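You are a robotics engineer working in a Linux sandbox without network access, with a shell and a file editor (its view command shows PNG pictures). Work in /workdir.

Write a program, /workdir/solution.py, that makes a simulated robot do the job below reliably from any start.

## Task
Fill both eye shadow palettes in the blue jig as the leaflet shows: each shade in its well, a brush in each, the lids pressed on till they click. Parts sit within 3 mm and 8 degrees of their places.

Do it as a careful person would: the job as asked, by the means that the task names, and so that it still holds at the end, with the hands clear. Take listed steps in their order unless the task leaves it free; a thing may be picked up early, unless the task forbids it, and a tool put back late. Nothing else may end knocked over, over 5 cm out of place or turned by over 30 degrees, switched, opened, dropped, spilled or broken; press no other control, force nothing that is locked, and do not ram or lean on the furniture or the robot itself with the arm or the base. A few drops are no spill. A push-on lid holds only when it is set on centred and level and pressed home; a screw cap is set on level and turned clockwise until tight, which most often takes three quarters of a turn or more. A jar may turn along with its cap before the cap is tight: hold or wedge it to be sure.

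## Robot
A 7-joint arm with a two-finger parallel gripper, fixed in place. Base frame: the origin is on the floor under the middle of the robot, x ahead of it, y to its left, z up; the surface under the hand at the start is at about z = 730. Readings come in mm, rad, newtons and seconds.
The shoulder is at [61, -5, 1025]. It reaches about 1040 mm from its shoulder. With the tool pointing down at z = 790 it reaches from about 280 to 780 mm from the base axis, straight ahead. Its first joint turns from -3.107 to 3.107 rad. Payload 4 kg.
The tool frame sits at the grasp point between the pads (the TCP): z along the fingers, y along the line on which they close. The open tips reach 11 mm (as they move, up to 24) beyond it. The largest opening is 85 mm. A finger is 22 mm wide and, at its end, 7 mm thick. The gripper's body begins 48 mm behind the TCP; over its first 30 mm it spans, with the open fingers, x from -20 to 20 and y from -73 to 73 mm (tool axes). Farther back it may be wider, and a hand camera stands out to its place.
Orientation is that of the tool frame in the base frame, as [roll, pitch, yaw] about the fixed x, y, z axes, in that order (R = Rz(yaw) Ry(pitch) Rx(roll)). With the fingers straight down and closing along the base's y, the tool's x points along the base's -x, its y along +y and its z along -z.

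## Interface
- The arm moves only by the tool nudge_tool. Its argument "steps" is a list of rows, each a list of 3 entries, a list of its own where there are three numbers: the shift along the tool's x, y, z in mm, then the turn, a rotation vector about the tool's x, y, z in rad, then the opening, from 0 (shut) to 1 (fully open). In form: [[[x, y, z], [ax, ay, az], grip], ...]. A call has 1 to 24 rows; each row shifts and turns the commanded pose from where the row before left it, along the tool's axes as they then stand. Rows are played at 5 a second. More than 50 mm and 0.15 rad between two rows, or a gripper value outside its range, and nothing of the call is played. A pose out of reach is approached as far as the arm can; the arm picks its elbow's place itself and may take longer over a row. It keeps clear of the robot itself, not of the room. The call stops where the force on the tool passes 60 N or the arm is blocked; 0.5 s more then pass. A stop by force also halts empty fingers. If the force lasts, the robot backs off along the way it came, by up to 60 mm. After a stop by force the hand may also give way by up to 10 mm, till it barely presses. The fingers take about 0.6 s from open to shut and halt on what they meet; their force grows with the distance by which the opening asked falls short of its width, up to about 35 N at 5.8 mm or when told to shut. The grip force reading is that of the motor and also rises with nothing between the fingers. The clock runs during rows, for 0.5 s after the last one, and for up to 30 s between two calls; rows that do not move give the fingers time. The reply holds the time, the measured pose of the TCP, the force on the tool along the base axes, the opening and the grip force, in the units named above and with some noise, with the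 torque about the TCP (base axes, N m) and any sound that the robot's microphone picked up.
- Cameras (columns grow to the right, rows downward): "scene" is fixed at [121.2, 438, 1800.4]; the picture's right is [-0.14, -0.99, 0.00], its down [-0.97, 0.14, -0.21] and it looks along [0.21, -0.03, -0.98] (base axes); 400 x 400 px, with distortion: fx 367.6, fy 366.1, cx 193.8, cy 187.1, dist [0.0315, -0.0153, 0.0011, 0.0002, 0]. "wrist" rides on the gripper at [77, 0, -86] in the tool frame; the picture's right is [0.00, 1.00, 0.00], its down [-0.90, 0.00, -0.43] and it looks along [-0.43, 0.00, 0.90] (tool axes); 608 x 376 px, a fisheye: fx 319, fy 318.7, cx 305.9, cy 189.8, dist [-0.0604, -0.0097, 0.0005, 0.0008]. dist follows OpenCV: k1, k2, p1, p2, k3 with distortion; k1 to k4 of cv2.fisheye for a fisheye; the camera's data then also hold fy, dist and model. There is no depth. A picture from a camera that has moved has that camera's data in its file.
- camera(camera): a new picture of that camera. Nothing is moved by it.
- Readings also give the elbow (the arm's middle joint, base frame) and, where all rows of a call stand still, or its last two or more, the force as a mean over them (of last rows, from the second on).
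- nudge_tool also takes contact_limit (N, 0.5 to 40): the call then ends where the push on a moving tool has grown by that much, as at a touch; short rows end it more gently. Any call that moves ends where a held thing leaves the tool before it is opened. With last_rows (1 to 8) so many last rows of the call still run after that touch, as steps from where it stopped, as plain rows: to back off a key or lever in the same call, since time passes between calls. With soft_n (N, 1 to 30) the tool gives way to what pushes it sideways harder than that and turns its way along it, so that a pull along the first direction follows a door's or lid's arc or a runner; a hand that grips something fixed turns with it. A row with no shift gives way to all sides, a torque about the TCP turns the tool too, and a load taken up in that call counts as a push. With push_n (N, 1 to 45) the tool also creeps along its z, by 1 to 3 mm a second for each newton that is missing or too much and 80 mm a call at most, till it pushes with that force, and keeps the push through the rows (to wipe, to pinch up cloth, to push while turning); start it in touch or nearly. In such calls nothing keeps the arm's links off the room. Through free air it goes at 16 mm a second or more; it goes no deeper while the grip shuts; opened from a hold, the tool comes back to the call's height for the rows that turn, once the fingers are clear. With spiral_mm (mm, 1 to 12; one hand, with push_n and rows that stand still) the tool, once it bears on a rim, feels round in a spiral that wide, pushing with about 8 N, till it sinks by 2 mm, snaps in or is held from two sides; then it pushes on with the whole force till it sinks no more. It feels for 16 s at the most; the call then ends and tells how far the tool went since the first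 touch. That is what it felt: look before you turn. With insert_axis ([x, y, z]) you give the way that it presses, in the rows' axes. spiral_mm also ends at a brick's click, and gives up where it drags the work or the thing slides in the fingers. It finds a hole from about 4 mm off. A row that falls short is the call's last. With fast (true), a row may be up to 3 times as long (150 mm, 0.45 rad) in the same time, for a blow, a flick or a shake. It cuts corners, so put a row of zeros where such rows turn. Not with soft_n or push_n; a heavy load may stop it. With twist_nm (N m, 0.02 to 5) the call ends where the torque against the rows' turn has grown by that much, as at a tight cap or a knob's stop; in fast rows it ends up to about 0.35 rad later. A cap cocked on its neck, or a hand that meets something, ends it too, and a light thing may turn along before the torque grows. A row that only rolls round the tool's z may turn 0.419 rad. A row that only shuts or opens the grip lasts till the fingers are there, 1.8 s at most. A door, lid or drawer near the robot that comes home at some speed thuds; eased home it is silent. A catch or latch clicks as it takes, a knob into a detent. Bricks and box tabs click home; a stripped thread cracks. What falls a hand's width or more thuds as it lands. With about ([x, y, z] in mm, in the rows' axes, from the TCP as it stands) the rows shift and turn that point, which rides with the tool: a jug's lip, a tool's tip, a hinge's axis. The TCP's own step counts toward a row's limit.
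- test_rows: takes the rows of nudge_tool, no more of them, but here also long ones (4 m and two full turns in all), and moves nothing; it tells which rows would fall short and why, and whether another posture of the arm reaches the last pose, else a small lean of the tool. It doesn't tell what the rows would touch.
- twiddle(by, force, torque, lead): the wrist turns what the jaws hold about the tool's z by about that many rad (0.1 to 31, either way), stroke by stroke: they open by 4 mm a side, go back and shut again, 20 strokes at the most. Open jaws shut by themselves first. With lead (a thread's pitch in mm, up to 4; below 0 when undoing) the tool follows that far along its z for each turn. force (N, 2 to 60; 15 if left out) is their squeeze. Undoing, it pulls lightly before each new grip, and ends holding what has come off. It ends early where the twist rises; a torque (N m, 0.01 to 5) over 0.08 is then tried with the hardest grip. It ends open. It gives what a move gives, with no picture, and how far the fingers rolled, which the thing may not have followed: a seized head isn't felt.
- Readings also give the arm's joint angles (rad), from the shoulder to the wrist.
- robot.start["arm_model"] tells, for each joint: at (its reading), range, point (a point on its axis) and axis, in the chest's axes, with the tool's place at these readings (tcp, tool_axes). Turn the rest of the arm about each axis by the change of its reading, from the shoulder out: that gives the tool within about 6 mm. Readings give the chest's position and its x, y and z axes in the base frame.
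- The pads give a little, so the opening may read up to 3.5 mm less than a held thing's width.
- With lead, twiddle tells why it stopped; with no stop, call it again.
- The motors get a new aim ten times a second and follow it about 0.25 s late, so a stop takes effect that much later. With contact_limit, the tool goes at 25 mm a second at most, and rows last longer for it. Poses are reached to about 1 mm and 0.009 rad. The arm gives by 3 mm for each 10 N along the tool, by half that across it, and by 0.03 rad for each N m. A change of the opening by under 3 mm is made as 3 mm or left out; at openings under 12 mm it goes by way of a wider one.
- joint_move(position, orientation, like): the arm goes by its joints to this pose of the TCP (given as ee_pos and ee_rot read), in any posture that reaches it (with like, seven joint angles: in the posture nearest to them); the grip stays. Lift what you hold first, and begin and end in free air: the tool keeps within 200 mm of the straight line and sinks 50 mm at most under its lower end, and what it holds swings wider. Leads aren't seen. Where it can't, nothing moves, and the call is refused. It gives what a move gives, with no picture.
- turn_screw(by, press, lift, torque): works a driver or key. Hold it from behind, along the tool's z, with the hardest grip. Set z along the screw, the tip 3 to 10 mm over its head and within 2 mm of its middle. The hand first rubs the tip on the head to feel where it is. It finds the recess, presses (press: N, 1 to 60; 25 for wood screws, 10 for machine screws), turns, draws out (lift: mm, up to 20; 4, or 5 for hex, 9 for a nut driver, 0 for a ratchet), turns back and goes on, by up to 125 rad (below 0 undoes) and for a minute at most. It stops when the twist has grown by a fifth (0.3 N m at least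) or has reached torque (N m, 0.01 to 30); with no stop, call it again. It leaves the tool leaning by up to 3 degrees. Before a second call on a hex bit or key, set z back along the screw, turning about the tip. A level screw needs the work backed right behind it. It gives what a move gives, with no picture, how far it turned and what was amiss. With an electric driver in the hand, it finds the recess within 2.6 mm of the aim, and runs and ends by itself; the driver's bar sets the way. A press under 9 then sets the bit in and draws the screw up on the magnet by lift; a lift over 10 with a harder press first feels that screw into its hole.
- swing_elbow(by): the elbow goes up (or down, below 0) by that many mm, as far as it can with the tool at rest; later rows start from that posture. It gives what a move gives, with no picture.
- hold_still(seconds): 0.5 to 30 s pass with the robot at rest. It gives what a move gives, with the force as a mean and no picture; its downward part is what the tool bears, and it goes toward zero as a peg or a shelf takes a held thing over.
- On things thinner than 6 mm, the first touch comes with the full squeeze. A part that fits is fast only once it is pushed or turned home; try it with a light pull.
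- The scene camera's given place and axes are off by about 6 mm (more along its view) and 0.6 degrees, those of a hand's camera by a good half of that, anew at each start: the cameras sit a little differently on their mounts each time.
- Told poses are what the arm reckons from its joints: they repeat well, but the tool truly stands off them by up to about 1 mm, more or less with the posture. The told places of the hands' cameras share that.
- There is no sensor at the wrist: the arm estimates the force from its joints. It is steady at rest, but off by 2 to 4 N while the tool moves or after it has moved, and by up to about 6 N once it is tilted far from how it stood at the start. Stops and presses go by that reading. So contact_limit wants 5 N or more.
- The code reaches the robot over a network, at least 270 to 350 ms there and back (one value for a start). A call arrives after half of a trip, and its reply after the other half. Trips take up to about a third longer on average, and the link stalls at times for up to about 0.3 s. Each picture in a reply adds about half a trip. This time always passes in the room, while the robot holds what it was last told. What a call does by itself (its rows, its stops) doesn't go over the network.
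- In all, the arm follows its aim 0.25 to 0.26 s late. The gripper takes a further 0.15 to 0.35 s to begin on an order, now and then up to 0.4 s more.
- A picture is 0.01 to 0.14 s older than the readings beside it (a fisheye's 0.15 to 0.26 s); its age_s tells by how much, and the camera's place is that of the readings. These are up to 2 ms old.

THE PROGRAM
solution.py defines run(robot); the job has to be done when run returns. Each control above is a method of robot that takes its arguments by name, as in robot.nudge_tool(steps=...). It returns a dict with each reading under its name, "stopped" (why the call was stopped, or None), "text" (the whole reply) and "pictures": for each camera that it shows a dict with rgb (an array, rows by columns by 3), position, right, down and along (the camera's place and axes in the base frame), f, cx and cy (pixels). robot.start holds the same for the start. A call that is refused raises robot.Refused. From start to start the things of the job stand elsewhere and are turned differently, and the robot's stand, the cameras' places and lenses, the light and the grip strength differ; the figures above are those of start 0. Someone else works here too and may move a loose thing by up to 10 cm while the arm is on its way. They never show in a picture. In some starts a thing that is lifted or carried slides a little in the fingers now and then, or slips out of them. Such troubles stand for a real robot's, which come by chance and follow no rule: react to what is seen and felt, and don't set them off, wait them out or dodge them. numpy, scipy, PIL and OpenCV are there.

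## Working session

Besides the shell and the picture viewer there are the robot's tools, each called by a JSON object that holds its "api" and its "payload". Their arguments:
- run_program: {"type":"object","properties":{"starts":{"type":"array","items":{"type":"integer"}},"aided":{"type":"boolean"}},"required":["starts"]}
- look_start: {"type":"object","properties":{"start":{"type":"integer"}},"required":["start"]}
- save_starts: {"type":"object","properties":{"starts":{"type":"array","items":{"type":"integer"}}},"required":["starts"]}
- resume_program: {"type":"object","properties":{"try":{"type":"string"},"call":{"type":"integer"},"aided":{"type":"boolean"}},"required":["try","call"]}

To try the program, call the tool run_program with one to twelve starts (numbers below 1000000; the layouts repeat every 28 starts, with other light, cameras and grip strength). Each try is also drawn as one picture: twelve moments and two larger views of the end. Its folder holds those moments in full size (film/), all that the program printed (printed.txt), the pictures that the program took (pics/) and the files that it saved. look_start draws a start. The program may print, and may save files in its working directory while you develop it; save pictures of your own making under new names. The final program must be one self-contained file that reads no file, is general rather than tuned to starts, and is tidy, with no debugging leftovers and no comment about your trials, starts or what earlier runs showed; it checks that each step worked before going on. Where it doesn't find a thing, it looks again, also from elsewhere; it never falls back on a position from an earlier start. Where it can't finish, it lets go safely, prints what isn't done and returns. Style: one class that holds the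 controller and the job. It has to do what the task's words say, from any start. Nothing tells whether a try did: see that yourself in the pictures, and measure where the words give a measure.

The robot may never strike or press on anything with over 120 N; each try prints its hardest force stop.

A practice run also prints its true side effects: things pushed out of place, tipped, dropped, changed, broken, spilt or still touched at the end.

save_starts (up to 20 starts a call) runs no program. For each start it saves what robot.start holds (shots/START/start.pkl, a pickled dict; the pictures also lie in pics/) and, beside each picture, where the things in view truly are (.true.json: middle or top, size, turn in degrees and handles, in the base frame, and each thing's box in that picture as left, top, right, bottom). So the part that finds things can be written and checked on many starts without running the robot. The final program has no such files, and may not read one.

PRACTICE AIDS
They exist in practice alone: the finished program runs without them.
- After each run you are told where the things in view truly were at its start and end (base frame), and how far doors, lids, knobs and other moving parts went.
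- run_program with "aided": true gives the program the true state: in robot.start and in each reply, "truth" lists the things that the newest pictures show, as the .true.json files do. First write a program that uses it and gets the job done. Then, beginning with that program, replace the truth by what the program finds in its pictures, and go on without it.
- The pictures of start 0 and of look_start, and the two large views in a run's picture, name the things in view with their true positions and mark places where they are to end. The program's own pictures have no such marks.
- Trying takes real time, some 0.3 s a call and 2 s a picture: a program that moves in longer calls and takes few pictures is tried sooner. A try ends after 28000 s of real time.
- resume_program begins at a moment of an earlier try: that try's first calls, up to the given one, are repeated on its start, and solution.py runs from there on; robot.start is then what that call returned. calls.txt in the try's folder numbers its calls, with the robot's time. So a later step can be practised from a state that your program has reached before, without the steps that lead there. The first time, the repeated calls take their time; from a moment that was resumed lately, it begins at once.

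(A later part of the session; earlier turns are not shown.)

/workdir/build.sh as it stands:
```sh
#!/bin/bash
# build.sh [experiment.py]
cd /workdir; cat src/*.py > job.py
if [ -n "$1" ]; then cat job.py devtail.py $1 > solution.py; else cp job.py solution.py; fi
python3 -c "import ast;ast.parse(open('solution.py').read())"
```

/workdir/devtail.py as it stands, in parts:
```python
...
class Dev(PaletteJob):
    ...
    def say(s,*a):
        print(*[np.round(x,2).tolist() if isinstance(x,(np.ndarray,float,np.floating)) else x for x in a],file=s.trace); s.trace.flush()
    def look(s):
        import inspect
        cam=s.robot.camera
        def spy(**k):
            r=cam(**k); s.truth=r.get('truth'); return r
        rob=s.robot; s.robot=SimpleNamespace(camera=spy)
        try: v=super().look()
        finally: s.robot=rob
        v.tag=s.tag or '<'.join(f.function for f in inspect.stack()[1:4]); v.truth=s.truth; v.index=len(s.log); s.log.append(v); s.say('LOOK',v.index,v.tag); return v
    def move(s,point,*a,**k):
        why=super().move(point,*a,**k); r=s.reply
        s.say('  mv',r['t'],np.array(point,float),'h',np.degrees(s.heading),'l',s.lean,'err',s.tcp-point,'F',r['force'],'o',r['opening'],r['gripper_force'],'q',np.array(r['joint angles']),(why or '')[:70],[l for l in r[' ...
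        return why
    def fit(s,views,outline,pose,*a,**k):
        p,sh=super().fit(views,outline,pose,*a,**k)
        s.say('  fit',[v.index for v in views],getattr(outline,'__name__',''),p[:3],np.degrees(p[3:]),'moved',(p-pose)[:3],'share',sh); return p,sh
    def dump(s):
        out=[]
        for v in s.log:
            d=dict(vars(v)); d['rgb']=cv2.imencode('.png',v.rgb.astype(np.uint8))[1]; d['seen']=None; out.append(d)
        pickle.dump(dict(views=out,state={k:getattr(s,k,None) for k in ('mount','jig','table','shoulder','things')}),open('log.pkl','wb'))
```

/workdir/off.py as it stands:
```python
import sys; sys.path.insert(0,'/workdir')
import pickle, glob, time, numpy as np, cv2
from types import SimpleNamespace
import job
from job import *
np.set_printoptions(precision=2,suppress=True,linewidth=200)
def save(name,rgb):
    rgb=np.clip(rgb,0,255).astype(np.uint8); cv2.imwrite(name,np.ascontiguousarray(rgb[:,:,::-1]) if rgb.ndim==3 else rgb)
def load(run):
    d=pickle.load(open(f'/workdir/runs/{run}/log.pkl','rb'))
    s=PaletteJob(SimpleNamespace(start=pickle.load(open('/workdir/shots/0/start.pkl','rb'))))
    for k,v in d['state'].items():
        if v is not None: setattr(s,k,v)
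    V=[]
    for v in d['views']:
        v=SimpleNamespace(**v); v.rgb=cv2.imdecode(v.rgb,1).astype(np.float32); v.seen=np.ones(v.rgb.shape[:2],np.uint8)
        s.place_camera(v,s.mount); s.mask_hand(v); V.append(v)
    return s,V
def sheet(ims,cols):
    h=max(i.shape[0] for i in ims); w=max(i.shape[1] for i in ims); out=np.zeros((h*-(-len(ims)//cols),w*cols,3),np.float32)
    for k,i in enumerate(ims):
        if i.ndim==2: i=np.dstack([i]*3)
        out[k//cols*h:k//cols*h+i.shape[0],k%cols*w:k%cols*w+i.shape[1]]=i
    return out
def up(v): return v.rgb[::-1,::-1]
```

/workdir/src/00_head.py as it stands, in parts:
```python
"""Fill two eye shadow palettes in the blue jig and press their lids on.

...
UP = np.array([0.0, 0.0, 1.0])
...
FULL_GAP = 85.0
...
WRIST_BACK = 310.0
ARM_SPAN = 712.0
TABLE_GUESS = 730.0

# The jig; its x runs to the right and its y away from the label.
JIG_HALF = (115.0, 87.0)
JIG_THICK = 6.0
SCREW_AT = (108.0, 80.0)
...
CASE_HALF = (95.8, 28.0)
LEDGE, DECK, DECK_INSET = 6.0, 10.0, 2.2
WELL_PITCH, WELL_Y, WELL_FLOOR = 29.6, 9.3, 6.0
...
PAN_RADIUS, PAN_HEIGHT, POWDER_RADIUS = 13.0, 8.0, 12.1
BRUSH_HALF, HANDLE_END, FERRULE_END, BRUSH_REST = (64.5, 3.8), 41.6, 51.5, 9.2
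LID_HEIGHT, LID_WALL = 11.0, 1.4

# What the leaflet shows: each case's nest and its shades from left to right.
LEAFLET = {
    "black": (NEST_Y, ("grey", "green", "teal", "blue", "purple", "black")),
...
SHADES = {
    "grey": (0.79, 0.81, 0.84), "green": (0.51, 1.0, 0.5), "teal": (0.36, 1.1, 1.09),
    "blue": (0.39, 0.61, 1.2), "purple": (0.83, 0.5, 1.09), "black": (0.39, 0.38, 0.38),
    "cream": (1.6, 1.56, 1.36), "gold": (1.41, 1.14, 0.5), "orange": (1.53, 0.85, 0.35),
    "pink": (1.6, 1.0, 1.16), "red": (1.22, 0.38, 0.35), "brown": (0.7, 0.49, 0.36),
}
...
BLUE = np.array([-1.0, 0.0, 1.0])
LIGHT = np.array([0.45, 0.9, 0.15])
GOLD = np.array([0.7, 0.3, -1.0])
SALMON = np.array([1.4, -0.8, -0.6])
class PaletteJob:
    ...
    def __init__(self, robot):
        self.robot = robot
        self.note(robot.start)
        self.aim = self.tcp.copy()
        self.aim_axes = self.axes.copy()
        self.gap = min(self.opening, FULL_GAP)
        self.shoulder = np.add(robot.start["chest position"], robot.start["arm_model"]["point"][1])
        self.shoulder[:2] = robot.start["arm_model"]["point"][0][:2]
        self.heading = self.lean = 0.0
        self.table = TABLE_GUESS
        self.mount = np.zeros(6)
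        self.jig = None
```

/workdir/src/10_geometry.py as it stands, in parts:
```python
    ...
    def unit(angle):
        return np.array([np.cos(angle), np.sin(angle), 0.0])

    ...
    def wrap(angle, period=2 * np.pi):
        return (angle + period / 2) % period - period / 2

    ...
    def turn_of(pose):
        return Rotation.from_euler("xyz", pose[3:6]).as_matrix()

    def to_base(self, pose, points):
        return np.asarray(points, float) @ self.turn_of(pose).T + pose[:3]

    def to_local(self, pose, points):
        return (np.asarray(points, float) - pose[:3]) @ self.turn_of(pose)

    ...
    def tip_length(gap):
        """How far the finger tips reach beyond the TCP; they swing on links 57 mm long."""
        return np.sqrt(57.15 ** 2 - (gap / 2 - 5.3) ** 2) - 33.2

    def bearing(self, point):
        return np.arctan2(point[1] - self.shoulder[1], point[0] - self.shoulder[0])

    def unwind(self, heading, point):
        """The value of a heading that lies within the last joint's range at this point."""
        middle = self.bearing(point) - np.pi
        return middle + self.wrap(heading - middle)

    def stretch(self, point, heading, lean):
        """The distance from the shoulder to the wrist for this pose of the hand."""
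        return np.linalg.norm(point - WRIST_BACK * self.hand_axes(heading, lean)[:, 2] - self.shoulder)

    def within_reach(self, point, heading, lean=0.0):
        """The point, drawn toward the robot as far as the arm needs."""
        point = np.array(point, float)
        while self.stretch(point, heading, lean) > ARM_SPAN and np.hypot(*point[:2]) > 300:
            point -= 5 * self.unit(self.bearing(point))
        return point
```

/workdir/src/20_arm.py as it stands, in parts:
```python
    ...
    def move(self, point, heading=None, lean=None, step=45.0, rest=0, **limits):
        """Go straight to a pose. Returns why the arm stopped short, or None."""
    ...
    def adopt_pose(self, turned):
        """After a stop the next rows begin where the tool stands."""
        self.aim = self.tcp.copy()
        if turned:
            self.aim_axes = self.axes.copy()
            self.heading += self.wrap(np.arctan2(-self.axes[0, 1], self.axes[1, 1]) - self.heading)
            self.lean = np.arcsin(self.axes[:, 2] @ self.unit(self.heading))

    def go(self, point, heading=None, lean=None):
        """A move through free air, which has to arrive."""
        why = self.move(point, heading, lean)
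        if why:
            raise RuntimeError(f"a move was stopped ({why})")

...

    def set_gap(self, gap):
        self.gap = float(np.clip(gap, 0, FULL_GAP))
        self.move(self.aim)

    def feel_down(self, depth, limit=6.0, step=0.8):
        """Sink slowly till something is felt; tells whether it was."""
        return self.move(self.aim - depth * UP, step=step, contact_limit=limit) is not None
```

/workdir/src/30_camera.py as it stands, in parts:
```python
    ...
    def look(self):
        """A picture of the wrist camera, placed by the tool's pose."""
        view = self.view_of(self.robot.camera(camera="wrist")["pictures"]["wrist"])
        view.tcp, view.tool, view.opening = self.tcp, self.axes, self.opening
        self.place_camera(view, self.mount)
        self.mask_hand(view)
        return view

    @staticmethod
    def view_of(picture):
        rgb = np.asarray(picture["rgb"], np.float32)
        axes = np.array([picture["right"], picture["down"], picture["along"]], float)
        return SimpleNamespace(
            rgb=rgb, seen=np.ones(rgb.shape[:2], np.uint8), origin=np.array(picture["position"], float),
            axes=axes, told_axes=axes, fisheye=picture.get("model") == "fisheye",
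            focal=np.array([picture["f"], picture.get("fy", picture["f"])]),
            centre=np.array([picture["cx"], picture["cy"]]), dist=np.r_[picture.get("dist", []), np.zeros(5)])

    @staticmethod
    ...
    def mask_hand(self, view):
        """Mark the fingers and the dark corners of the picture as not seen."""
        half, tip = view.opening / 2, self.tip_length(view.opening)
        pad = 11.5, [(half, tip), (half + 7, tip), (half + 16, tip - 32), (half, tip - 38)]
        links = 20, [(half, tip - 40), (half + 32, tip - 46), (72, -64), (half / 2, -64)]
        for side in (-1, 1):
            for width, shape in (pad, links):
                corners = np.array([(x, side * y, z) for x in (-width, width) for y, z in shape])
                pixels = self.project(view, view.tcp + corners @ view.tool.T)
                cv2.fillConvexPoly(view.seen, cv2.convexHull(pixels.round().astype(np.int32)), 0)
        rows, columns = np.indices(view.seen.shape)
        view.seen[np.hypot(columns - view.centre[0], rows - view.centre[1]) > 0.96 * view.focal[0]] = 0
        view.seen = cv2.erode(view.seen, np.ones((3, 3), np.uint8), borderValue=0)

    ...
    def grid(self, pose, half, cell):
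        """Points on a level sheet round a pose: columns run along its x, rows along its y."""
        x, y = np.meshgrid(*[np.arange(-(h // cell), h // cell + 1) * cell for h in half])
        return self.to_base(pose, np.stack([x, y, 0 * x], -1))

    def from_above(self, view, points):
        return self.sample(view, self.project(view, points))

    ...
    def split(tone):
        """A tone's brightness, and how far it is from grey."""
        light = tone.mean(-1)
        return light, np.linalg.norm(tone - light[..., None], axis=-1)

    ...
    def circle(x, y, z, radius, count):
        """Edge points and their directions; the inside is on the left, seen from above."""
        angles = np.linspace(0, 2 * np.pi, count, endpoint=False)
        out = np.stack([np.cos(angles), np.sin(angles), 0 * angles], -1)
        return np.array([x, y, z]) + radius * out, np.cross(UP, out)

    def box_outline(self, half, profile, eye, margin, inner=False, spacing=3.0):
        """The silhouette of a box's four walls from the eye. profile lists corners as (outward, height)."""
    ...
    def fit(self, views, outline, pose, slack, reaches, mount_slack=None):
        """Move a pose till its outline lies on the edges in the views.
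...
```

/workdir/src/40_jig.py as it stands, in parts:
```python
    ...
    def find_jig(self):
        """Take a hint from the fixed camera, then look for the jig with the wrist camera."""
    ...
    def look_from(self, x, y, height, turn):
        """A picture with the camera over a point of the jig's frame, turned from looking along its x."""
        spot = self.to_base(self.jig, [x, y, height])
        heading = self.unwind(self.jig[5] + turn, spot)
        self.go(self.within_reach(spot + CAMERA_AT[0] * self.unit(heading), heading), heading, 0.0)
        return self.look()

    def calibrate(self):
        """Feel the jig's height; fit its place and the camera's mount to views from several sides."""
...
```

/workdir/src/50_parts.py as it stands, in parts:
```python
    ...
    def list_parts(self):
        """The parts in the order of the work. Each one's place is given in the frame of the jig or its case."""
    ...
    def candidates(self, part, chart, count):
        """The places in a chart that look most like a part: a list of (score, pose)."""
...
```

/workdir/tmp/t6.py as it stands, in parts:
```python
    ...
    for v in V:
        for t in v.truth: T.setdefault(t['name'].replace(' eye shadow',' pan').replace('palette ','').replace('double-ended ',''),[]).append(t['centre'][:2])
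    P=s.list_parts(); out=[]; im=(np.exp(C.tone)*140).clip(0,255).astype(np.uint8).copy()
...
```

View /workdir/tmp/a.png

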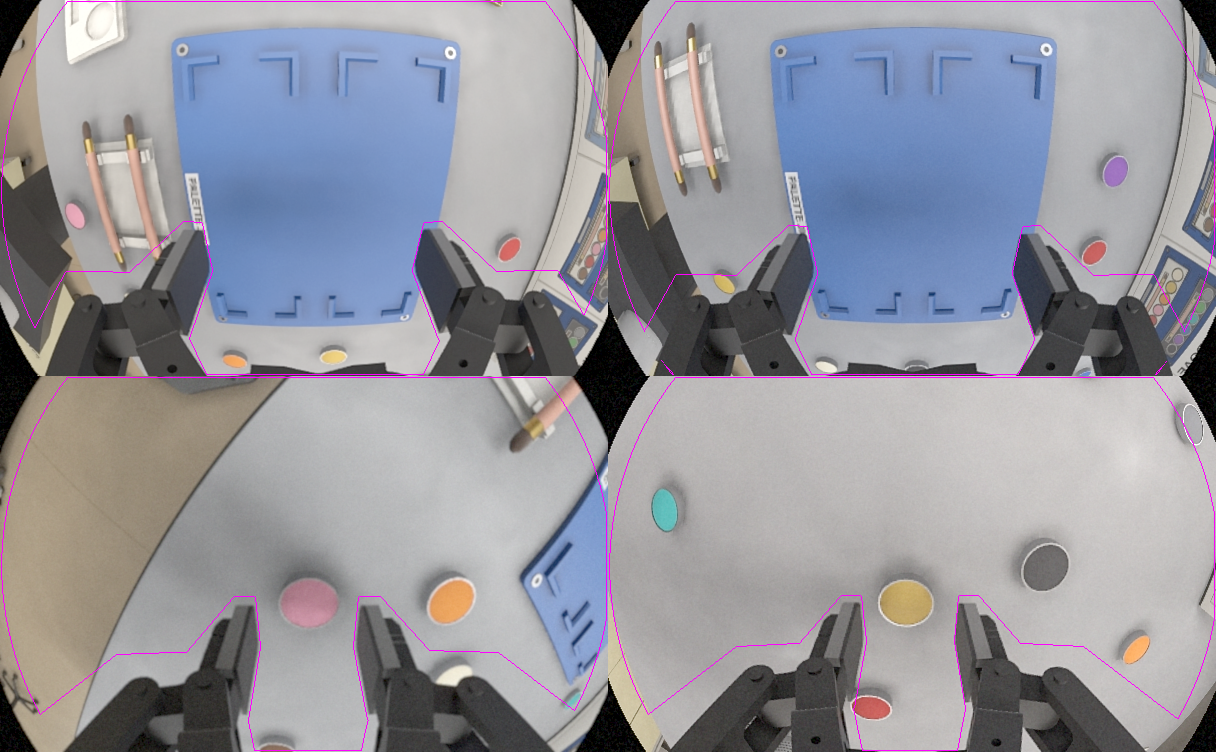

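```bash
cd /workdir && python3 - <<'E'
p='src/30_camera.py'; t=open(p).read()
t=t.replace('''        for side in (-1, 1):
            for width, shape in (pad, links):''','''        body = 24, [(0, -50), (45, -50), (45, -64), (0, -64)]
        for side in (-1, 1):
            for width, shape in (pad, links, body):''').replace("Mark the fingers and","Mark the gripper and")
open(p,'w').write(t)
p='src/00_head.py'; t=open(p).read()
t=t.replace('''TABLE_GUESS = 730.0
''','''TABLE_GUESS = 730.0
FINGER_HALF, FINGER_THICK = 11.0, 8.0
HAND_BALLS = np.array([(0, 0, 15, 20), (0, 45, -45, 25), (0, -45, -45, 25), (0, 0, -120, 42), (0, 0, -220, 50),
                       (80, 0, -100, 35)], float)
''').replace('''        self.jig = None
''','''        self.jig = self.rest = self.headroom = self.held = None
        self.parts = self.list_parts()
''')
open(p,'w').write(t)
p='src/10_geometry.py'; t=open(p).read()
a=t.index("    @staticmethod\n    def hand_axes"); b=t.index("    @staticmethod\n    def tip_length")
t=t[:a]+'''    @staticmethod
    def hand_axes(heading, lean):
        """The tool's axes; with lean above 0 the fingers point forward along the heading."""
        return Rotation.from_euler("ZY", np.stack([heading, np.pi - lean], -1)).as_matrix()

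    def heading_and_lean(self, axes, near):
        heading = near + self.wrap(np.arctan2(-axes[0, 1], axes[1, 1]) - near)
        return heading, np.arcsin(axes[:, 2] @ self.unit(heading))

'''+t[b:]
t=t.replace("np.arctan2(point[1] - self.shoulder[1], point[0] - self.shoulder[0])","np.arctan2(point[..., 1] - self.shoulder[1], point[..., 0] - self.shoulder[0])")
t=t.replace("np.linalg.norm(point - WRIST_BACK * self.hand_axes(heading, lean)[:, 2] - self.shoulder)","np.linalg.norm(point - WRIST_BACK * self.hand_axes(heading, lean)[..., 2] - self.shoulder, axis=-1)")
open(p,'w').write(t)
p='src/20_arm.py'; t=open(p).read()
t=t.replace('''            self.heading += self.wrap(np.arctan2(-self.axes[0, 1], self.axes[1, 1]) - self.heading)
            self.lean = np.arcsin(self.axes[:, 2] @ self.unit(self.heading))
''','''            self.heading, self.lean = self.heading_and_lean(self.axes, self.heading)
''')
t=t.replace('''    def set_gap(self, gap):''','''    def settle(self, point, heading, lean):
        """Go to a pose and trim the aim till the arm reads it closely."""
        self.go(point, heading, lean)
        for _ in range(3):
            shift = (point - self.tcp) * [1, 1, 0]
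            turn = heading - self.heading_and_lean(self.axes, heading)[0]
            if np.linalg.norm(shift) < 0.4 and abs(turn) < 0.004:
                break
            self.go(self.aim + 0.7 * shift - 0.4 * UP, self.heading + 0.7 * turn)

    def rise_to(self, height):
        """Go straight up till the TCP is at least this far above the table."""
        if self.aim[2] < self.table + height - 1:
            self.go(np.r_[self.aim[:2], self.table + height])

    def set_gap(self, gap):''')
t=t.replace('''        self.move(self.aim)
''','''        self.move(self.aim)
''')
open(p,'w').write(t)
E
cat >> src/50_parts.py <<'E'

    def brush_outline(self, eye):
        """The two sides of the handle and both ends of both ferrules."""
        radius = BRUSH_HALF[1]
        facing = np.arctan2(eye[1], eye[2] - radius)
        edges = []
        for sign in (-1, 1):
            x = np.linspace(4 - HANDLE_END, HANDLE_END - 4, 26)
            angle = np.full_like(x, facing + sign * 1.55)
            edges.append((np.c_[x, radius * np.sin(angle), radius * (1 + np.cos(angle))],
                          np.tile([-sign, 0.0, 0.0], (len(x), 1)), SALMON))
            angle = facing + np.linspace(-0.6, 0.6, 5)
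            for x, tint in ((HANDLE_END, -GOLD), (FERRULE_END, GOLD)):
                edges.append((np.c_[np.full(5, sign * x), radius * np.sin(angle), radius * (1 + np.cos(angle))],
                              sign * np.c_[np.zeros(5), np.cos(angle), -np.sin(angle)], tint))
        return edges

    def outline_of(self, part, over_jig=False):
        """A function that gives a part's edges as seen from an eye, each with the tint that falls across it."""
        def pan(_):
            shade = np.array(SHADES[part.colour])
            hue = shade - shade.mean()
            tint = -LIGHT if np.linalg.norm(hue) < 0.1 else 1.4 * hue / np.linalg.norm(hue)
            return [self.circle(0, 0, PAN_HEIGHT, POWDER_RADIUS, 72) + (tint,)]

        def case(eye):
            tint = -BLUE if over_jig else LIGHT if part.colour == "white" else -LIGHT
            return [self.box_outline(CASE_HALF, [(0, 0), (0, LEDGE), (-DECK_INSET, DECK)], eye, 5) + (tint,)]

        def lid(eye):
            wall = [(out, height) for out in (0, -LID_WALL) for height in (0, LID_HEIGHT)]
            return [self.box_outline(CASE_HALF, wall, eye, 5, inner) + (GOLD,)
                    for inner in ([False] if over_jig else [False, True])]

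        return {"pan": pan, "case": case, "lid": lid, "brush": self.brush_outline}[part.kind]

    def spot(self, part, chart, views, taken, near=None):
        """The pose of a part that lies loose somewhere in a chart, away from the taken poses; or None."""
        best, best_merit = None, 0.0
        for score, guess in self.candidates(part, chart, 4):
            if score < 0.33 or any(np.linalg.norm(guess[:2] - pose[:2]) < 14 for pose in taken):
                continue
            showing = [view for view in views if self.from_above(view, self.grid(guess, part.half, 9))[1].mean() > 0.5]
            showing.sort(key=lambda view: np.linalg.norm(view.origin - guess[:3]))
            if not showing:
                continue
            pose, share = self.fit(showing[:3], self.outline_of(part), guess,
                                   [5, 5, 0, 0, 0, 0 if part.kind == "pan" else 0.06], (10, 5, 3, 2))
            merit = score + share - (0 if near is None else np.linalg.norm(pose[:2] - near[:2]) / 300)
            if share > 0.4 and merit > best_merit:
                best, best_merit = pose, merit
        return best

    def face_case(self, view, pose):
        """Turn a case's pose so that its wells, which repeat along it, lie toward its +y."""
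        ripples = []
        for side in (1, -1):
            x, y = np.meshgrid(np.arange(-2.5, 2.5, 0.02) * WELL_PITCH, side * np.arange(WELL_Y - 2, WELL_Y + 10))
            rgb, seen = self.from_above(view, self.to_base(pose, np.stack([x, y, DECK + 0 * x], -1)))
            slope = ndimage.gaussian_filter(np.log(np.maximum(rgb @ LIGHT, 0) + 8), (0.5, 1.5), order=(0, 1))
            ripples.append(np.abs(slope[ndimage.binary_erosion(seen, np.ones((1, 9)))]).mean())
        return pose + [0, 0, 0, 0, 0, 0 if ripples[0] > ripples[1] else np.pi]

    def survey(self, views=()):
        """Look over the whole table; find the parts that are still loose and map what stands in the way."""
        self.rise_to(170)
        self.gap = FULL_GAP
        views = list(views) + [self.look_from(x, y, 200, turn) for x, y, turn in (
            (-130, -70, np.pi), (-170, 70, np.pi), (0, 0, -np.pi / 2), (130, -90, 0), (200, 70, 0))]
        chart = self.chart(views, self.jig, (660, 400), 2)
        for index, part in enumerate(self.parts):
            if not part.done:
                part.pose = self.spot(part, chart, views, [other.pose for other in self.parts[:index]
                                                           if other.kind == part.kind and other.pose is not None])
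        if self.headroom is None:
            brushes = [part.pose for part in self.parts if part.kind == "brush" and part.pose is not None]
            if brushes:
                self.rest = np.r_[np.mean(brushes, 0)[:3], brushes[0][3:]]
            tall = chart.odd & (self.room(chart.points, self.table) > 14)
            tall = ndimage.binary_opening(tall, iterations=2)
            self.headroom = 2 * ndimage.distance_transform_edt(~tall)
E
cat > src/60_plan.py <<'E'

    # ------------------------------------------------------------------ keeping clear

    def room(self, points, level, ignore=None):
        """How far points are from the flat things whose tops lie above a level."""
        things = [(self.jig, JIG_HALF, JIG_THICK)]
        things += [(part.pose, part.half, part.height) for part in self.parts
                   if part is not ignore and part.pose is not None]
        if self.rest is not None and (ignore is None or ignore.kind != "brush"):
            things.append((self.rest, (55, 32), 4))
        room = np.full(points.shape[:-1], 200.0)
        for pose, half, height in things:
            if pose[2] + height > level:
                local = np.abs(self.to_local(pose * [1, 1, 1, 0, 0, 1], points)[..., :2])
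                out = np.linalg.norm(local, axis=-1) - half[0] if half[0] == half[1] else np.linalg.norm(
                    np.maximum(local - half, 0), axis=-1) + np.minimum((local - half).max(-1), 0)
                room = np.minimum(room, out)
        return room

    def room_to_tall(self, points):
        """How far points are from the tall things and the table's edge."""
        local = self.to_local(self.jig, points)
        cells = [local[..., 1 - axis] / 2 + size // 2 for axis, size in enumerate(self.headroom.shape)]
        return ndimage.map_coordinates(self.headroom, cells, order=1, mode="nearest")

    def hazard(self, poses):
        """A cost for each hand pose [x, y, z, heading, lean] that is near something tall or near the arm's limits."""
        points, headings, leans = poses[:, :3], poses[:, 3], poses[:, 4]
        balls = HAND_BALLS
        if self.held is not None and self.held.part.half[0] > 50:
            balls = np.vstack([balls] + [np.r_[self.held.offset + x * self.held.turn[:, 0], self.held.part.half[1]]
                                         for x in np.linspace(-0.85, 0.85, 5) * self.held.part.half[0]])
        spots = points[:, None] + np.einsum("nij,bj->nbi", self.hand_axes(headings, leans), balls[:, :3])
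        near = np.clip(balls[:, 3] + 20 - self.room_to_tall(spots), 0, 60)
        twist = np.abs(headings - self.bearing(points) + np.pi) - (np.pi - 0.4)
        return (((near / 20) ** 2).sum(1) + (np.maximum(twist, 0) / 0.03) ** 2
                + (np.maximum(self.stretch(points, headings, leans) - ARM_SPAN, 0) / 2) ** 2)

    def travel(self, point, heading, lean):
        """Cross the table to a pose, by way of the point and with the turn where they are safest."""
        start, goal = np.r_[self.aim, self.heading, self.lean], np.r_[point, heading, lean]
        routes = [[start, goal]]
        for x in range(-300, 301, 60):
            for y in range(-100, 101, 50):
                via = np.r_[self.to_base(self.jig, [x, y, 0])[:2], max(start[2], goal[2])]
                before, after = np.r_[via, start[3:]], np.r_[via, goal[3:]]
                routes += [[start, before, goal], [start, after, goal], [start, before, after, goal]]
        costs = []
        for route in routes:
            cost = len(route) / 2
            for first, last in zip(route, route[1:]):
                length = np.linalg.norm((last - first) * [1, 1, 1, 100, 200])
                cost += length / 100 * (1 + 3 * self.hazard(np.linspace(first, last, 16)).mean())
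            costs.append(cost)
        for pose in routes[int(np.argmin(costs))][1:]:
            self.go(pose[:3], *pose[3:])

    def plan_grip(self, part):
        """The best hand pose for taking a part where it lies, with the opening for it.

        A grip that is askew, far off the middle or much leaned is rough: it only serves to bring the part nearer.
        """
        width = 2 * part.half[1]
        if part.kind == "pan":
            ways = [(heading, 0.0, 0.0) for heading in self.jig[5] + np.arange(24) * np.pi / 12]
        else:
            aside = 0.0 if part.kind == "brush" else 10.0
            ways = [(part.pose[5] + flip, skew, back) for flip in (0, np.pi)
                    for skew in (0.0, -0.2, 0.2, -0.4, 0.4) for back in (aside, -0.3 * part.half[0], -0.6 * part.half[0])]
        yaws, skews, backs, leans = np.array([way + (lean,) for way in ways for lean in np.linspace(0, -0.64, 9)]).T
        headings = self.unwind(yaws + skews, part.pose)
        axes = self.hand_axes(headings, leans)
        middles = part.pose[:3] - backs[:, None] * self.unit(yaws).T
        edge = np.maximum(25 * leans, -7)
        heights = part.bite + (FINGER_HALF + edge) * np.sin(-leans) + np.maximum(4 * leans, 1.8 - part.bite)
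        points = middles + heights[:, None] * UP - edge[:, None] * axes[..., 0] - self.tip_length(width) * axes[..., 2]
        spans = (width + 2 * FINGER_HALF * np.abs(np.sin(skews))) / np.cos(skews)
        tips = [middles + x * self.unit(headings).T + side * (spans[:, None] / 2 + y) * axes[..., 1]
                for x in (-13, 0, 13) for y in (2, 2 + FINGER_THICK) for side in (-1, 1)]
        room = self.room(np.array(tips), part.pose[2] + part.bite, part).min(0)
        rough = (skews != 0) | (backs < 0) | (leans < -MOST_LEAN)
        costs = (self.hazard(np.c_[points, headings, leans]) + np.maximum(10 - room, 0) ** 2 / 8
                 + 20 * np.maximum(1 - room, 0) + 12 * rough + 10 * np.abs(skews) - 8 * leans
                 + np.maximum(-backs, 0) / 30 + 0.15 * np.abs(headings - self.unwind(self.jig[5], self.jig)))
        best = int(np.argmin(costs))
        return SimpleNamespace(point=points[best], heading=headings[best], lean=leans[best], rough=bool(rough[best]),
                               gap=spans[best] + 2 * np.clip(room[best] / 2 + 2, 2.5, 6), span=spans[best])

    def free_place(self, part):
        """A pose on the bare table, well within reach, where the held part can be laid down and taken again."""
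        x, y = np.mgrid[-330:331:15, -180:181:15].reshape(2, -1)
        middles = self.to_base(self.jig, np.c_[x, y, 0 * x])
        rim = np.array([(a * part.half[0], b * part.half[1], 0) for a in np.linspace(-1, 1, 9) for b in (-1, 0, 1)])
        points = middles[:, None] + rim @ self.turn_of(self.jig).T
        room = np.minimum(self.room(points, self.table, part), self.room_to_tall(points) - 15).min(1)
        far = np.linalg.norm((middles - self.shoulder)[:, :2], axis=1)
        costs = (np.maximum(35 - room, 0) ** 2 / 10 + np.maximum(np.abs(far - 520) - 130, 0)
                 + np.linalg.norm(middles - self.tcp, axis=1) / 50)
        return np.r_[middles[np.argmin(costs)], 0, 0, self.jig[5]]
E
cat > src/70_work.py <<'E'

    # ------------------------------------------------------------------ taking and placing

    def goal_of(self, part):
        frame = self.jig if part.case is None else part.case.pose
        return np.r_[self.to_base(frame, part.place), 0, 0, frame[5]]

    def note_grip(self, part):
        """Keep a part's pose as it lies in the hand."""
        self.held = SimpleNamespace(part=part, offset=(part.pose[:3] - self.tcp) @ self.axes,
                                    turn=self.axes.T @ self.turn_of(part.pose))

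    def held_pose(self):
        return np.r_[self.tcp + self.axes @ self.held.offset,
                     Rotation.from_matrix(self.axes @ self.held.turn).as_euler("xyz")]

    def hand_for(self, pose):
        """The hand's point, heading and lean that bring the held part to a pose."""
        heading, lean = self.heading_and_lean(self.turn_of(pose) @ self.held.turn.T, 0.0)
        point = pose[:3] - self.hand_axes(heading, lean) @ self.held.offset
        return point, self.unwind(heading, point), lean

    def easier_way_round(self, pose):
        """Of a pose and its half turn, the one that the arm brings the held part to more easily."""
        poses = [pose, pose + [0, 0, 0, 0, 0, np.pi]]
        hands = np.array([np.r_[self.hand_for(option)] for option in poses])
        twist = np.abs(hands[:, 3] - self.unwind(self.jig[5], self.jig))
        return poses[int(np.argmin(self.hazard(hands) + twist))]

    def check_grip(self):
        if self.opening < 2 * self.held.part.half[1] - 4.8:
            raise RuntimeError("it is not in the fingers")

    def approach(self, part):
        """Bring the open hand over a part, looking for it anew till it is where it was thought to be."""
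        for _ in range(4):
            grip = self.plan_grip(part)
            self.gap = min(grip.gap + 6, FULL_GAP)
            long = part.kind != "pan"
            above = grip.point + (50 if long else 26) * UP - (12 if long else 0) * self.unit(grip.heading)
            self.rise_to(above[2] - self.table)
            self.travel(self.within_reach(above, grip.heading, grip.lean), grip.heading, grip.lean)
            view = self.look()
            expected = part.pose
            chart = self.chart([view], expected, (130 + part.half[0],) * 2, 2)
            placed = [other.pose for other in self.parts if other.done and other.kind == part.kind]
            part.pose = self.spot(part, chart, [view], placed, expected)
            if part.pose is None:
                raise RuntimeError("it is no longer where it was")
            if part.kind == "case":
                part.pose = self.face_case(view, part.pose)
            better = self.plan_grip(part)
            if np.linalg.norm(part.pose[:2] - expected[:2]) < 12 and (
                    not long or abs(self.wrap(part.pose[5] - expected[5], np.pi)) < 0.2):
                if np.linalg.norm(better.point - grip.point) > 12 or abs(better.heading - grip.heading) > 0.3:
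                    self.travel(better.point + (self.aim[2] - better.point[2]) * UP, better.heading, better.lean)
                return better
        raise RuntimeError("it could not be seen clearly")

    def pick(self, part):
        """Take a part and lift it to the carrying height. Tells whether the grip is a rough one."""
        grip = self.approach(part)
        self.gap = min(grip.gap, FULL_GAP)
        self.go(grip.point + (part.height + 3) * UP, grip.heading, grip.lean)
        lag = (self.aim - self.tcp) * [1, 1, 0]
        if self.move(grip.point + 0.5 * lag, step=2.0, contact_limit=7):
            if self.tcp[2] - grip.point[2] > part.height - part.bite - 2.5:
                raise RuntimeError("a finger landed on something")
            self.go(self.aim + 1.2 * UP)
        self.set_gap(2 * part.half[1] - 8)
        if part.kind == "pan":
            part.pose[5] = self.heading
        if not grip.rough:
            part.pose[:3] -= (part.pose[:3] - self.tcp) @ self.axes[:, 1] * self.axes[:, 1]
            part.pose[5] += self.wrap(self.heading - part.pose[5], np.pi)
        self.note_grip(part)
        self.check_grip()
        self.go(self.aim + (self.table + CARRY_HEIGHT - part.pose[2]) * UP)
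        self.check_grip()
        return grip.rough

    def carry(self, pose):
        """Bring the held part over a pose."""
        point, heading, lean = self.hand_for(np.r_[pose[:2], self.table + CARRY_HEIGHT, pose[3:]])
        self.travel(point, heading, lean)
        self.check_grip()

    def let_go(self):
        """Open a little and rise clear."""
        part, self.held = self.held.part, None
        self.set_gap(max(self.opening, 2 * part.half[1]) + 7)
        self.go(self.aim + (28 if part.kind == "pan" else 50) * UP)

    def lay_aside(self):
        """Lay the held part on the bare table."""
        part = self.held.part
        pose = self.easier_way_round(self.free_place(part))
        self.carry(pose)
        self.go(self.aim - (CARRY_HEIGHT - 14) * UP)
        self.feel_down(20, step=1.2)
        part.pose = pose
        self.let_go()

    def measure_grip(self):
        """See how the part lies in the fingers over the jig."""
        part = self.held.part
        slack = {"pan": [2, 2, 0.3, 0.01, 0.05, 0], "brush": [3, 2, 0.5, 0, 0.05, 0.03]}.get(
            part.kind, [4, 2, 1.5, 0, 0.05, 0.03])
        pose, share = self.fit([self.look()], self.outline_of(part, True), self.held_pose(), slack, (12, 6, 3, 2))
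        if share < 0.45:
            raise RuntimeError("it is not seen in the fingers")
        part.pose = pose
        self.note_grip(part)

    def place(self, part):
        """Lower the held part into its place and let go."""
        goal = self.goal_of(part)
        if part.kind != "case":
            goal = self.easier_way_round(goal)
        self.carry(goal)
        for _ in range(4):
            self.measure_grip()
            point, heading, lean = self.hand_for(goal)
            if part.kind == "brush":
                self.settle(point + BRUSH_DROP * UP, heading, lean)
                break
            self.settle(point + (LEAD_IN[part.kind] + 3.5) * UP, heading, lean)
            self.feel_down(self.tcp[2] - point[2] + 4)
            self.check_grip()
            if self.tcp[2] - point[2] < LEAD_IN[part.kind] - 1.5:
                break
            self.go(self.aim + 10 * UP)
        else:
            raise RuntimeError("it does not go into its place")
        part.pose = self.goal_of(part)
        self.let_go()

    def check_place(self, part, views):
        """Tell whether a part sits in its place; a case's measured pose is kept."""
        goal = self.goal_of(part)
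        slack = [2, 2, 0, 0.1, 0.1, 0] if part.kind == "pan" else [2, 2, 0, 0, 0, 0.02]
        pose, share = self.fit(views, self.outline_of(part, True), goal, slack, (8, 4, 2, 2))
        if part.kind == "case":
            part.pose = pose
        return (share > 0.45 and np.linalg.norm(pose[:3] - goal[:3]) < 1.8 and np.hypot(*pose[3:5]) < 0.09
                and abs(pose[5] - goal[5]) < 0.025)

    def press_lid(self, lid):
        """Press a lid home with the shut fingers; tells whether it clicked."""
        top = self.goal_of(lid)[:3] + LID_HEIGHT * UP
        self.gap = 0.0
        self.go(top + (self.tip_length(0) + 10) * UP, lean=0.0)
        self.feel_down(16)
        for force in (20, 32, 45):
            self.move(self.aim, rest=8, push_n=force)
            print(force, self.tcp[2] - top[2] - self.tip_length(0), self.reply["force"], self.reply["text"][-300:])
            if "click" in self.reply["text"]:
                break
        clicked = "click" in self.reply["text"]
        self.adopt_pose(turned=False)
        self.go(self.aim + 50 * UP)
        return clicked

    def bring(self, part):
        """One try at getting a part into its place."""
        if part.pose is None:
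            self.survey()
            if part.pose is None:
                raise RuntimeError("it was not found")
        if self.pick(part):
            self.lay_aside()
            return
        self.place(part)
        if part.kind == "lid":
            self.press_lid(part)
        part.done = self.check_place(part, [self.look()])
        if not part.done:
            raise RuntimeError("it does not sit in its place")
E
python3 - <<'E'
p='/workdir/src/00_head.py'; t=open(p).read()
t=t.replace('''
# What the leaflet shows''','''
# How the parts are handled: heights of their undersides, and how far each sinks into its place.
CARRY_HEIGHT, BRUSH_DROP, MOST_LEAN = 28.0, 6.8, 0.7
LEAD_IN = {"case": 5.0, "pan": 4.0, "lid": 4.0}

# What the leaflet shows''')
open(p,'w').write(t)
p='/workdir/src/10_geometry.py'; t=open(p).read()
t=t.replace("np.array([np.cos(angle), np.sin(angle), 0.0])","np.array([np.cos(angle), np.sin(angle), 0.0 * angle])")
open(p,'w').write(t)
p='/workdir/devtail.py'; t=open(p).read()
t=t.replace("'jig','table','shoulder','things'","'jig','table','shoulder','parts','rest','headroom'")
t=t.replace("v.truth=s.truth;","v.truth=s.truth; v.part=getattr(s,'cur',None); v.poses={p.name:None if p.pose is None else p.pose.copy() for p in s.parts}; v.held=None if s.held is None else s.held_pose();")
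t=t.replace("'err',s.tcp-point,","'err',s.tcp-point,np.degrees(np.subtract(s.heading_and_lean(s.axes,s.heading),(s.heading,s.lean))),")
t=t.replace("""        s.say('  fit',""","""        if not getattr(s,'quiet',0): s.say('  fit',""").replace("'share',sh); return p,sh","'share',sh)\n        return p,sh")
t=t.replace("""[l for l in r['text'].split('\\n') if 'sound' in l or 'heard' in l] or ''""","""r.get('sound') or r.get('sounds') or ''""")
t+='''    def survey(s,*a):
        s.quiet=1
        try: super().survey(*a)
        finally: s.quiet=0
        s.say('SURVEY missing',[p.name for p in s.parts if p.pose is None])
    def bring(s,p):
        s.cur=p.name; s.say('BRING',p.name); return super().bring(p)
    def plan_grip(s,p):
        g=super().plan_grip(p); s.say('  grip',g.point,np.degrees(g.heading),g.lean,g.gap,g.rough); return g
'''
open(p,'w').write(t)
E
cat > exp3.py <<'E'
import traceback
def run(robot):
    s=Dev(robot)
    try:
        s.find_jig(); s.survey(s.calibrate())
        for p in s.parts:
            for k in range(2):
                try:
                    s.bring(p)
                except RuntimeError as e:
                    print(p.name,e); s.say('FAIL',p.name,e)
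                    if s.held: s.let_go()
                    s.rise_to(70); break
                if p.done: break
    finally: s.dump()
E
./build.sh exp3.py; cat > tmp/t8.py <<'E'
import sys; sys.path.insert(0,'/workdir')
from off import *
for r in sys.argv[1:]:
    s,V=load(r); it=iter(V[7:12]); s.look_from=lambda *a:next(it); s.rise_to=lambda h:None
    s.parts=s.list_parts(); s.headroom=s.rest=None
    t0=time.time(); s.survey(V[1:7]); T={}
    for v in V[:12]:
        for t in v.truth: T.setdefault(t['name'].replace(' eye shadow',' pan').replace('palette ','').replace('double-ended ',''),[]).append(t['centre'][:2])
    out=[]
    for p in s.parts:
        if p.pose is None: out.append(p.name+' MISSING'); continue
        key=p.kind if p.kind in('lid','brush') else p.name
        e=min(np.hypot(*(np.array(T[key])-p.pose[:2]).T)) if key in T else 0
        g=s.plan_grip(p)
        if e>2.5 or g.lean<0 or g.rough or g.gap<2*p.half[1]+8: out.append(f"{p.name.replace(' of the','').replace(' case','').replace(' pan','')} e{e:.0f} l{g.lean:.2f} g{g.gap:.0f}"+(f' ROUGH span{g.span:.0f}' if g.rough else '')+' hz%.0f'%s.hazard(np.r_[g.point,g.heading,g.lean][None])[0])
    print(r[4:],'%.0fs'%(time.time()-t0),' | '.join(out))
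E
python3 tmp/t8.py 006_start0 006_start3 006_start9 007_start{1,2,4,5,6,7,13,16}
```

```text
start0 15s green e2 l-0.32 g38 hz0 | purple e1 l-0.08 g38 hz0 | black e2 l-0.24 g38 hz3 | gold e2 l-0.16 g38 hz3 | orange e3 l0.00 g38 hz0 | lid black e0 l-0.64 g68 hz0
start3 15s cream e1 l-0.64 g38 hz1 | orange e1 l-0.16 g38 hz0 | pink e1 l-0.64 g38 hz2 | brush white e3 l0.00 g20 hz6 | lid black e0 l-0.32 g68 hz0
start9 15s grey e276 l-0.64 g38 hz2 | green e2 l-0.64 g38 hz2 | purple e3 l-0.64 g38 hz1 | gold e2 l-0.08 g38 hz0 | lid black e0 l-0.64 g82 ROUGH span70 hz23 | lid white e0 l-0.16 g68 hz0
start1 15s teal e3 l-0.16 g38 hz0 | orange e3 l0.00 g38 hz0 | pink e2 l-0.64 g38 hz1
start2 15s pink e2 l-0.64 g38 hz2 | red e2 l-0.64 g38 hz1 | lid black e0 l-0.40 g68 hz0
start4 15s white e3 l-0.08 g68 hz4 | green e2 l-0.08 g38 hz0 | blue e1 l-0.24 g38 hz0 | cream e0 l-0.64 g38 hz2 | brush black e3 l0.00 g20 hz13 | brush white e3 l0.00 g20 hz1 | lid black e0 l-0.24 g68 hz1
start5 15s grey e399 l-0.64 g38 hz3 | orange e1 l-0.08 g38 hz0 | red e1 l-0.64 g38 hz0 | lid black e0 l-0.56 g74 ROUGH span62 hz1 | lid white e0 l-0.16 g68 hz0
start6 15s green e1 l-0.24 g38 hz0 | black e0 l-0.16 g38 hz1 | lid black e0 l-0.64 g74 ROUGH span62 hz2
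start7 16s white e3 l0.00 g68 hz9 | cream e1 l-0.08 g38 hz0 | red e3 l-0.64 g38 hz2 | brown e1 l-0.64 g38 hz0 | lid black e0 l-0.40 g68 hz10
start13 15s teal e1 l-0.56 g38 hz1 | black e2 l-0.64 g38 hz2 | gold e2 l-0.64 g38 hz2 | pink e3 l0.00 g38 hz5 | brush white e3 l0.00 g20 hz5 | lid black e0 l-0.32 g68 hz0
start16 15s lid black e0 l-0.64 g68 ROUGH span56 hz0
```

```bash
cd /workdir && ls src && python3 - <<'E'
p='/workdir/src/50_parts.py'; t=open(p).read()
a=t.index("        if self.headroom is None:")
t=t[:a]+'''        if self.to_tall is None:
            self.map_table(chart)

    def map_table(self, chart):
        """Note the brush rest, and map the distances to the table's edge and to the tall things on it."""
        brushes = [part.pose for part in self.parts if part.kind == "brush" and part.pose is not None]
        if brushes:
            self.rest = np.r_[np.mean(brushes, 0)[:3], brushes[0][3:]]
        patches = ndimage.label(ndimage.binary_opening(chart.seen & ~chart.odd, iterations=4))[0]
        bare = patches == np.bincount(patches[patches > 0]).argmax()
        top = cv2.fillConvexPoly(np.zeros(bare.shape, np.uint8), cv2.convexHull(cv2.findNonZero(bare.view(np.uint8))), 1)
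        self.to_edge = 2 * ndimage.distance_transform_edt(top)
        tall = chart.odd & (self.to_edge > 12) & (self.room(chart.points, self.table) > 14)
        self.to_tall = 2 * ndimage.distance_transform_edt(~ndimage.binary_opening(tall, iterations=3))
'''
open(p,'w').write(t)
p='/workdir/src/60_plan.py'; t=open(p).read()
a=t.index("    def room_to_tall"); b=t.index("    def hazard")
t=t[:a]+'''    def read_map(self, distances, points):
        """The values of a map of the table under some points."""
        local = self.to_local(self.jig, points)
        cells = [local[..., 1 - axis] / 2 + size // 2 for axis, size in enumerate(distances.shape)]
        return ndimage.map_coordinates(distances, cells, order=1, mode="nearest")

'''+t[b:]
t=t.replace("self.room_to_tall(spots)","self.read_map(self.to_tall, spots)")
t=t.replace("room = np.minimum(self.room(points, self.table, part), self.room_to_tall(points) - 15).min(1)",
"""room = np.min([self.room(points, self.table, part), self.read_map(self.to_edge, points),
                       self.read_map(self.to_tall, points) - 40], 0).min(1)""")
open(p,'w').write(t)
for p in ('/workdir/src/00_head.py',):
    t=open(p).read().replace("self.headroom = self.held","self.to_tall = self.to_edge = self.held"); open(p,'w').write(t)
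p='/workdir/devtail.py'; t=open(p).read().replace("'headroom'","'to_tall','to_edge'"); open(p,'w').write(t)
p='/workdir/tmp/t8.py'; t=open(p).read().replace("s.headroom=","s.to_tall=")
t=t.replace("for r in sys.argv","ims=[]\nfor r in sys.argv")+'''    im=np.dstack([np.minimum(s.to_tall*3,255),np.minimum(s.to_edge*8,255),0*s.to_tall]).astype(np.uint8).copy()
    for p in s.parts:
        if p.pose is None: continue
        box=s.to_local(s.jig,s.to_base(p.pose,np.array([(a*p.half[0],b*p.half[1],0) for a,b in((1,1),(1,-1),(-1,-1),(-1,1))])))
        cv2.polylines(im,[(box[:,:2]/2+[330,200]).round().astype(np.int32)],True,(255,255,255) if p.colour=='grey' else (0,0,255),2)
    ims.append(cv2.resize(im[::-1],None,fx=.5,fy=.5,interpolation=cv2.INTER_AREA))
save('tmp/a.png',sheet(ims,4))
'''
open(p,'w').write(t)
E
./build.sh exp3.py; python3 tmp/t8.py 006_start0 006_start3 006_start9 007_start{1,2,4,5,6,7,13,16}
```

```text
00_head.py
10_geometry.py
20_arm.py
30_camera.py
40_jig.py
50_parts.py
60_plan.py
70_work.py
start0 16s green e2 l-0.32 g38 hz0 | purple e1 l-0.08 g38 hz0 | black e2 l-0.24 g38 hz3 | gold e2 l-0.16 g38 hz3 | orange e3 l0.00 g38 hz0 | lid black e0 l-0.64 g68 hz0
start3 16s cream e1 l-0.64 g38 hz1 | orange e1 l-0.16 g38 hz0 | brush white e3 l0.00 g20 hz0 | lid black e0 l-0.32 g68 hz0
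start9 15s grey e276 l-0.64 g38 hz2 | purple e3 l-0.64 g38 hz1 | gold e2 l-0.08 g38 hz0 | lid black e0 l-0.64 g82 ROUGH span70 hz23 | lid white e0 l-0.16 g68 hz0
start1 16s teal e3 l-0.16 g38 hz0 | orange e3 l0.00 g38 hz0 | pink e2 l-0.64 g38 hz1 | lid black e0 l-0.08 g68 hz0
start2 16s red e2 l-0.64 g38 hz1 | lid black e0 l-0.40 g68 hz0
start4 16s white e3 l0.00 g68 hz0 | green e2 l-0.08 g38 hz0 | blue e1 l-0.24 g38 hz0 | cream e0 l-0.64 g38 hz2 | brush black e3 l0.00 g20 hz0 | brush white e3 l0.00 g20 hz0 | lid black e0 l-0.24 g68 hz1
start5 15s grey e399 l-0.64 g38 hz3 | orange e1 l-0.08 g38 hz0 | red e1 l-0.64 g38 hz0 | lid black e0 l-0.56 g74 ROUGH span62 hz0 | lid white e0 l-0.16 g68 hz0
start6 16s green e1 l-0.24 g38 hz0 | black e0 l-0.16 g38 hz1 | lid black e0 l-0.64 g74 ROUGH span62 hz2
start7 16s white e3 l0.00 g68 hz0 | cream e1 l-0.08 g38 hz0 | red e3 l0.00 g38 hz0 | brown e1 l-0.64 g38 hz0 | lid black e0 l-0.40 g68 hz10
start13 15s teal e1 l-0.56 g38 hz1 | pink e3 l0.00 g38 hz0 | brush white e3 l0.00 g20 hz0 | lid black e0 l-0.32 g68 hz0
start16 14s lid black e0 l-0.64 g68 ROUGH span56 hz0
```

View /workdir/tmp/a.png

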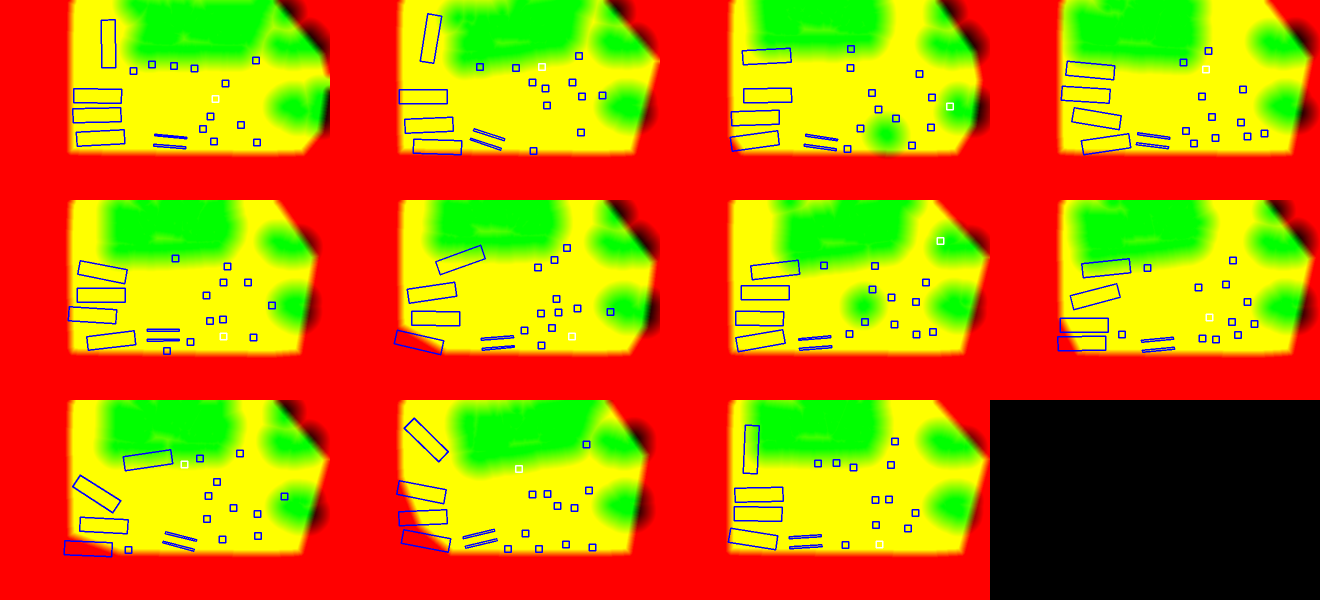

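```bash
cd /workdir && cat > tmp/t9.py <<'E'
import sys; sys.path.insert(0,'/workdir')
from off import *
ims=[]
for r in sys.argv[1:]:
    s,V=load(r); s.parts=s.list_parts(); C=s.chart(V[1:12],s.jig,(660,400),2)
    c=[t for v in V for t in v.truth if t['name']=='grey eye shadow'][0]['centre']; p=[p for p in s.parts if p.name=='grey pan'][0]
    out=[]
    for sc,g in s.candidates(p,C,4):
        sh=[v for v in V[1:12] if s.from_above(v,s.grid(g,p.half,9))[1].mean()>.5]; sh.sort(key=lambda v:np.linalg.norm(v.origin-g[:3]))
        q,share=s.fit(sh[:3],s.outline_of(p),g,[5,5,0,0,0,0],(10,5,3,2)); q2,share2=s.fit(sh[:3],s.outline_of(p),g,[5,5,0,0,0,0],(4,3,2))
        out.append(f"{sc:.2f}/{share:.2f}/{share2:.2f}"+('*' if np.hypot(*(g[:2]-c[:2]))<8 else ''))
    print(r,out)
    g=np.r_[c[:2],s.table+8,0,0,s.jig[5]]
    sh=[v for v in V[1:12] if s.from_above(v,s.grid(g,p.half,9))[1].mean()>.5]; sh.sort(key=lambda v:np.linalg.norm(v.origin-g[:3]))
    ims+=[s.from_above(v,s.grid(g,(25,25),.4))[0] for v in sh[:2]]+[np.exp(s.chart(V[1:12],g,(25,25),.4).tone)*140]
save('tmp/a.png',sheet(ims,9))
E
python3 tmp/t9.py 006_start0 006_start3 006_start9 007_start{1,2,4,5,6,7,13,16}
```

```text
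006_start0 ['0.61/0.85/0.83*', '0.49/0.37/0.20', '0.48/0.30/0.29', '0.45/0.34/0.32']
006_start3 ['0.67/0.77/0.77*', '0.46/0.33/0.14', '0.44/0.61/0.61', '0.40/0.30/0.30']
006_start9 ['0.53/0.40/0.43*', '0.51/0.34/0.35', '0.49/0.28/0.12', '0.47/0.50/0.49']
007_start1 ['0.64/0.68/0.67*', '0.45/0.17/0.19', '0.45/0.14/0.07', '0.44/0.40/0.38']
007_start2 ['0.52/0.53/0.49*', '0.51/0.22/0.23', '0.50/0.33/0.34', '0.48/0.19/0.20']
007_start4 ['0.51/0.60/0.60*', '0.43/0.51/0.51', '0.41/0.27/0.26', '0.41/0.40/0.36']
007_start5 ['0.64/0.48/0.47*', '0.53/0.17/0.23', '0.51/0.36/0.34', '0.51/0.82/0.82']
007_start6 ['0.58/0.42/0.36', '0.55/0.76/0.76*', '0.51/0.32/0.35', '0.48/0.57/0.58']
007_start7 ['0.73/0.80/0.80*', '0.49/0.21/0.25', '0.47/0.25/0.24', '0.46/0.19/0.20']
007_start13 ['0.64/0.99/0.99*', '0.44/0.35/0.31', '0.43/0.42/0.43', '0.42/0.38/0.36']
007_start16 ['0.57/0.56/0.56*', '0.48/0.23/0.21', '0.47/0.29/0.27', '0.46/0.37/0.37']
```

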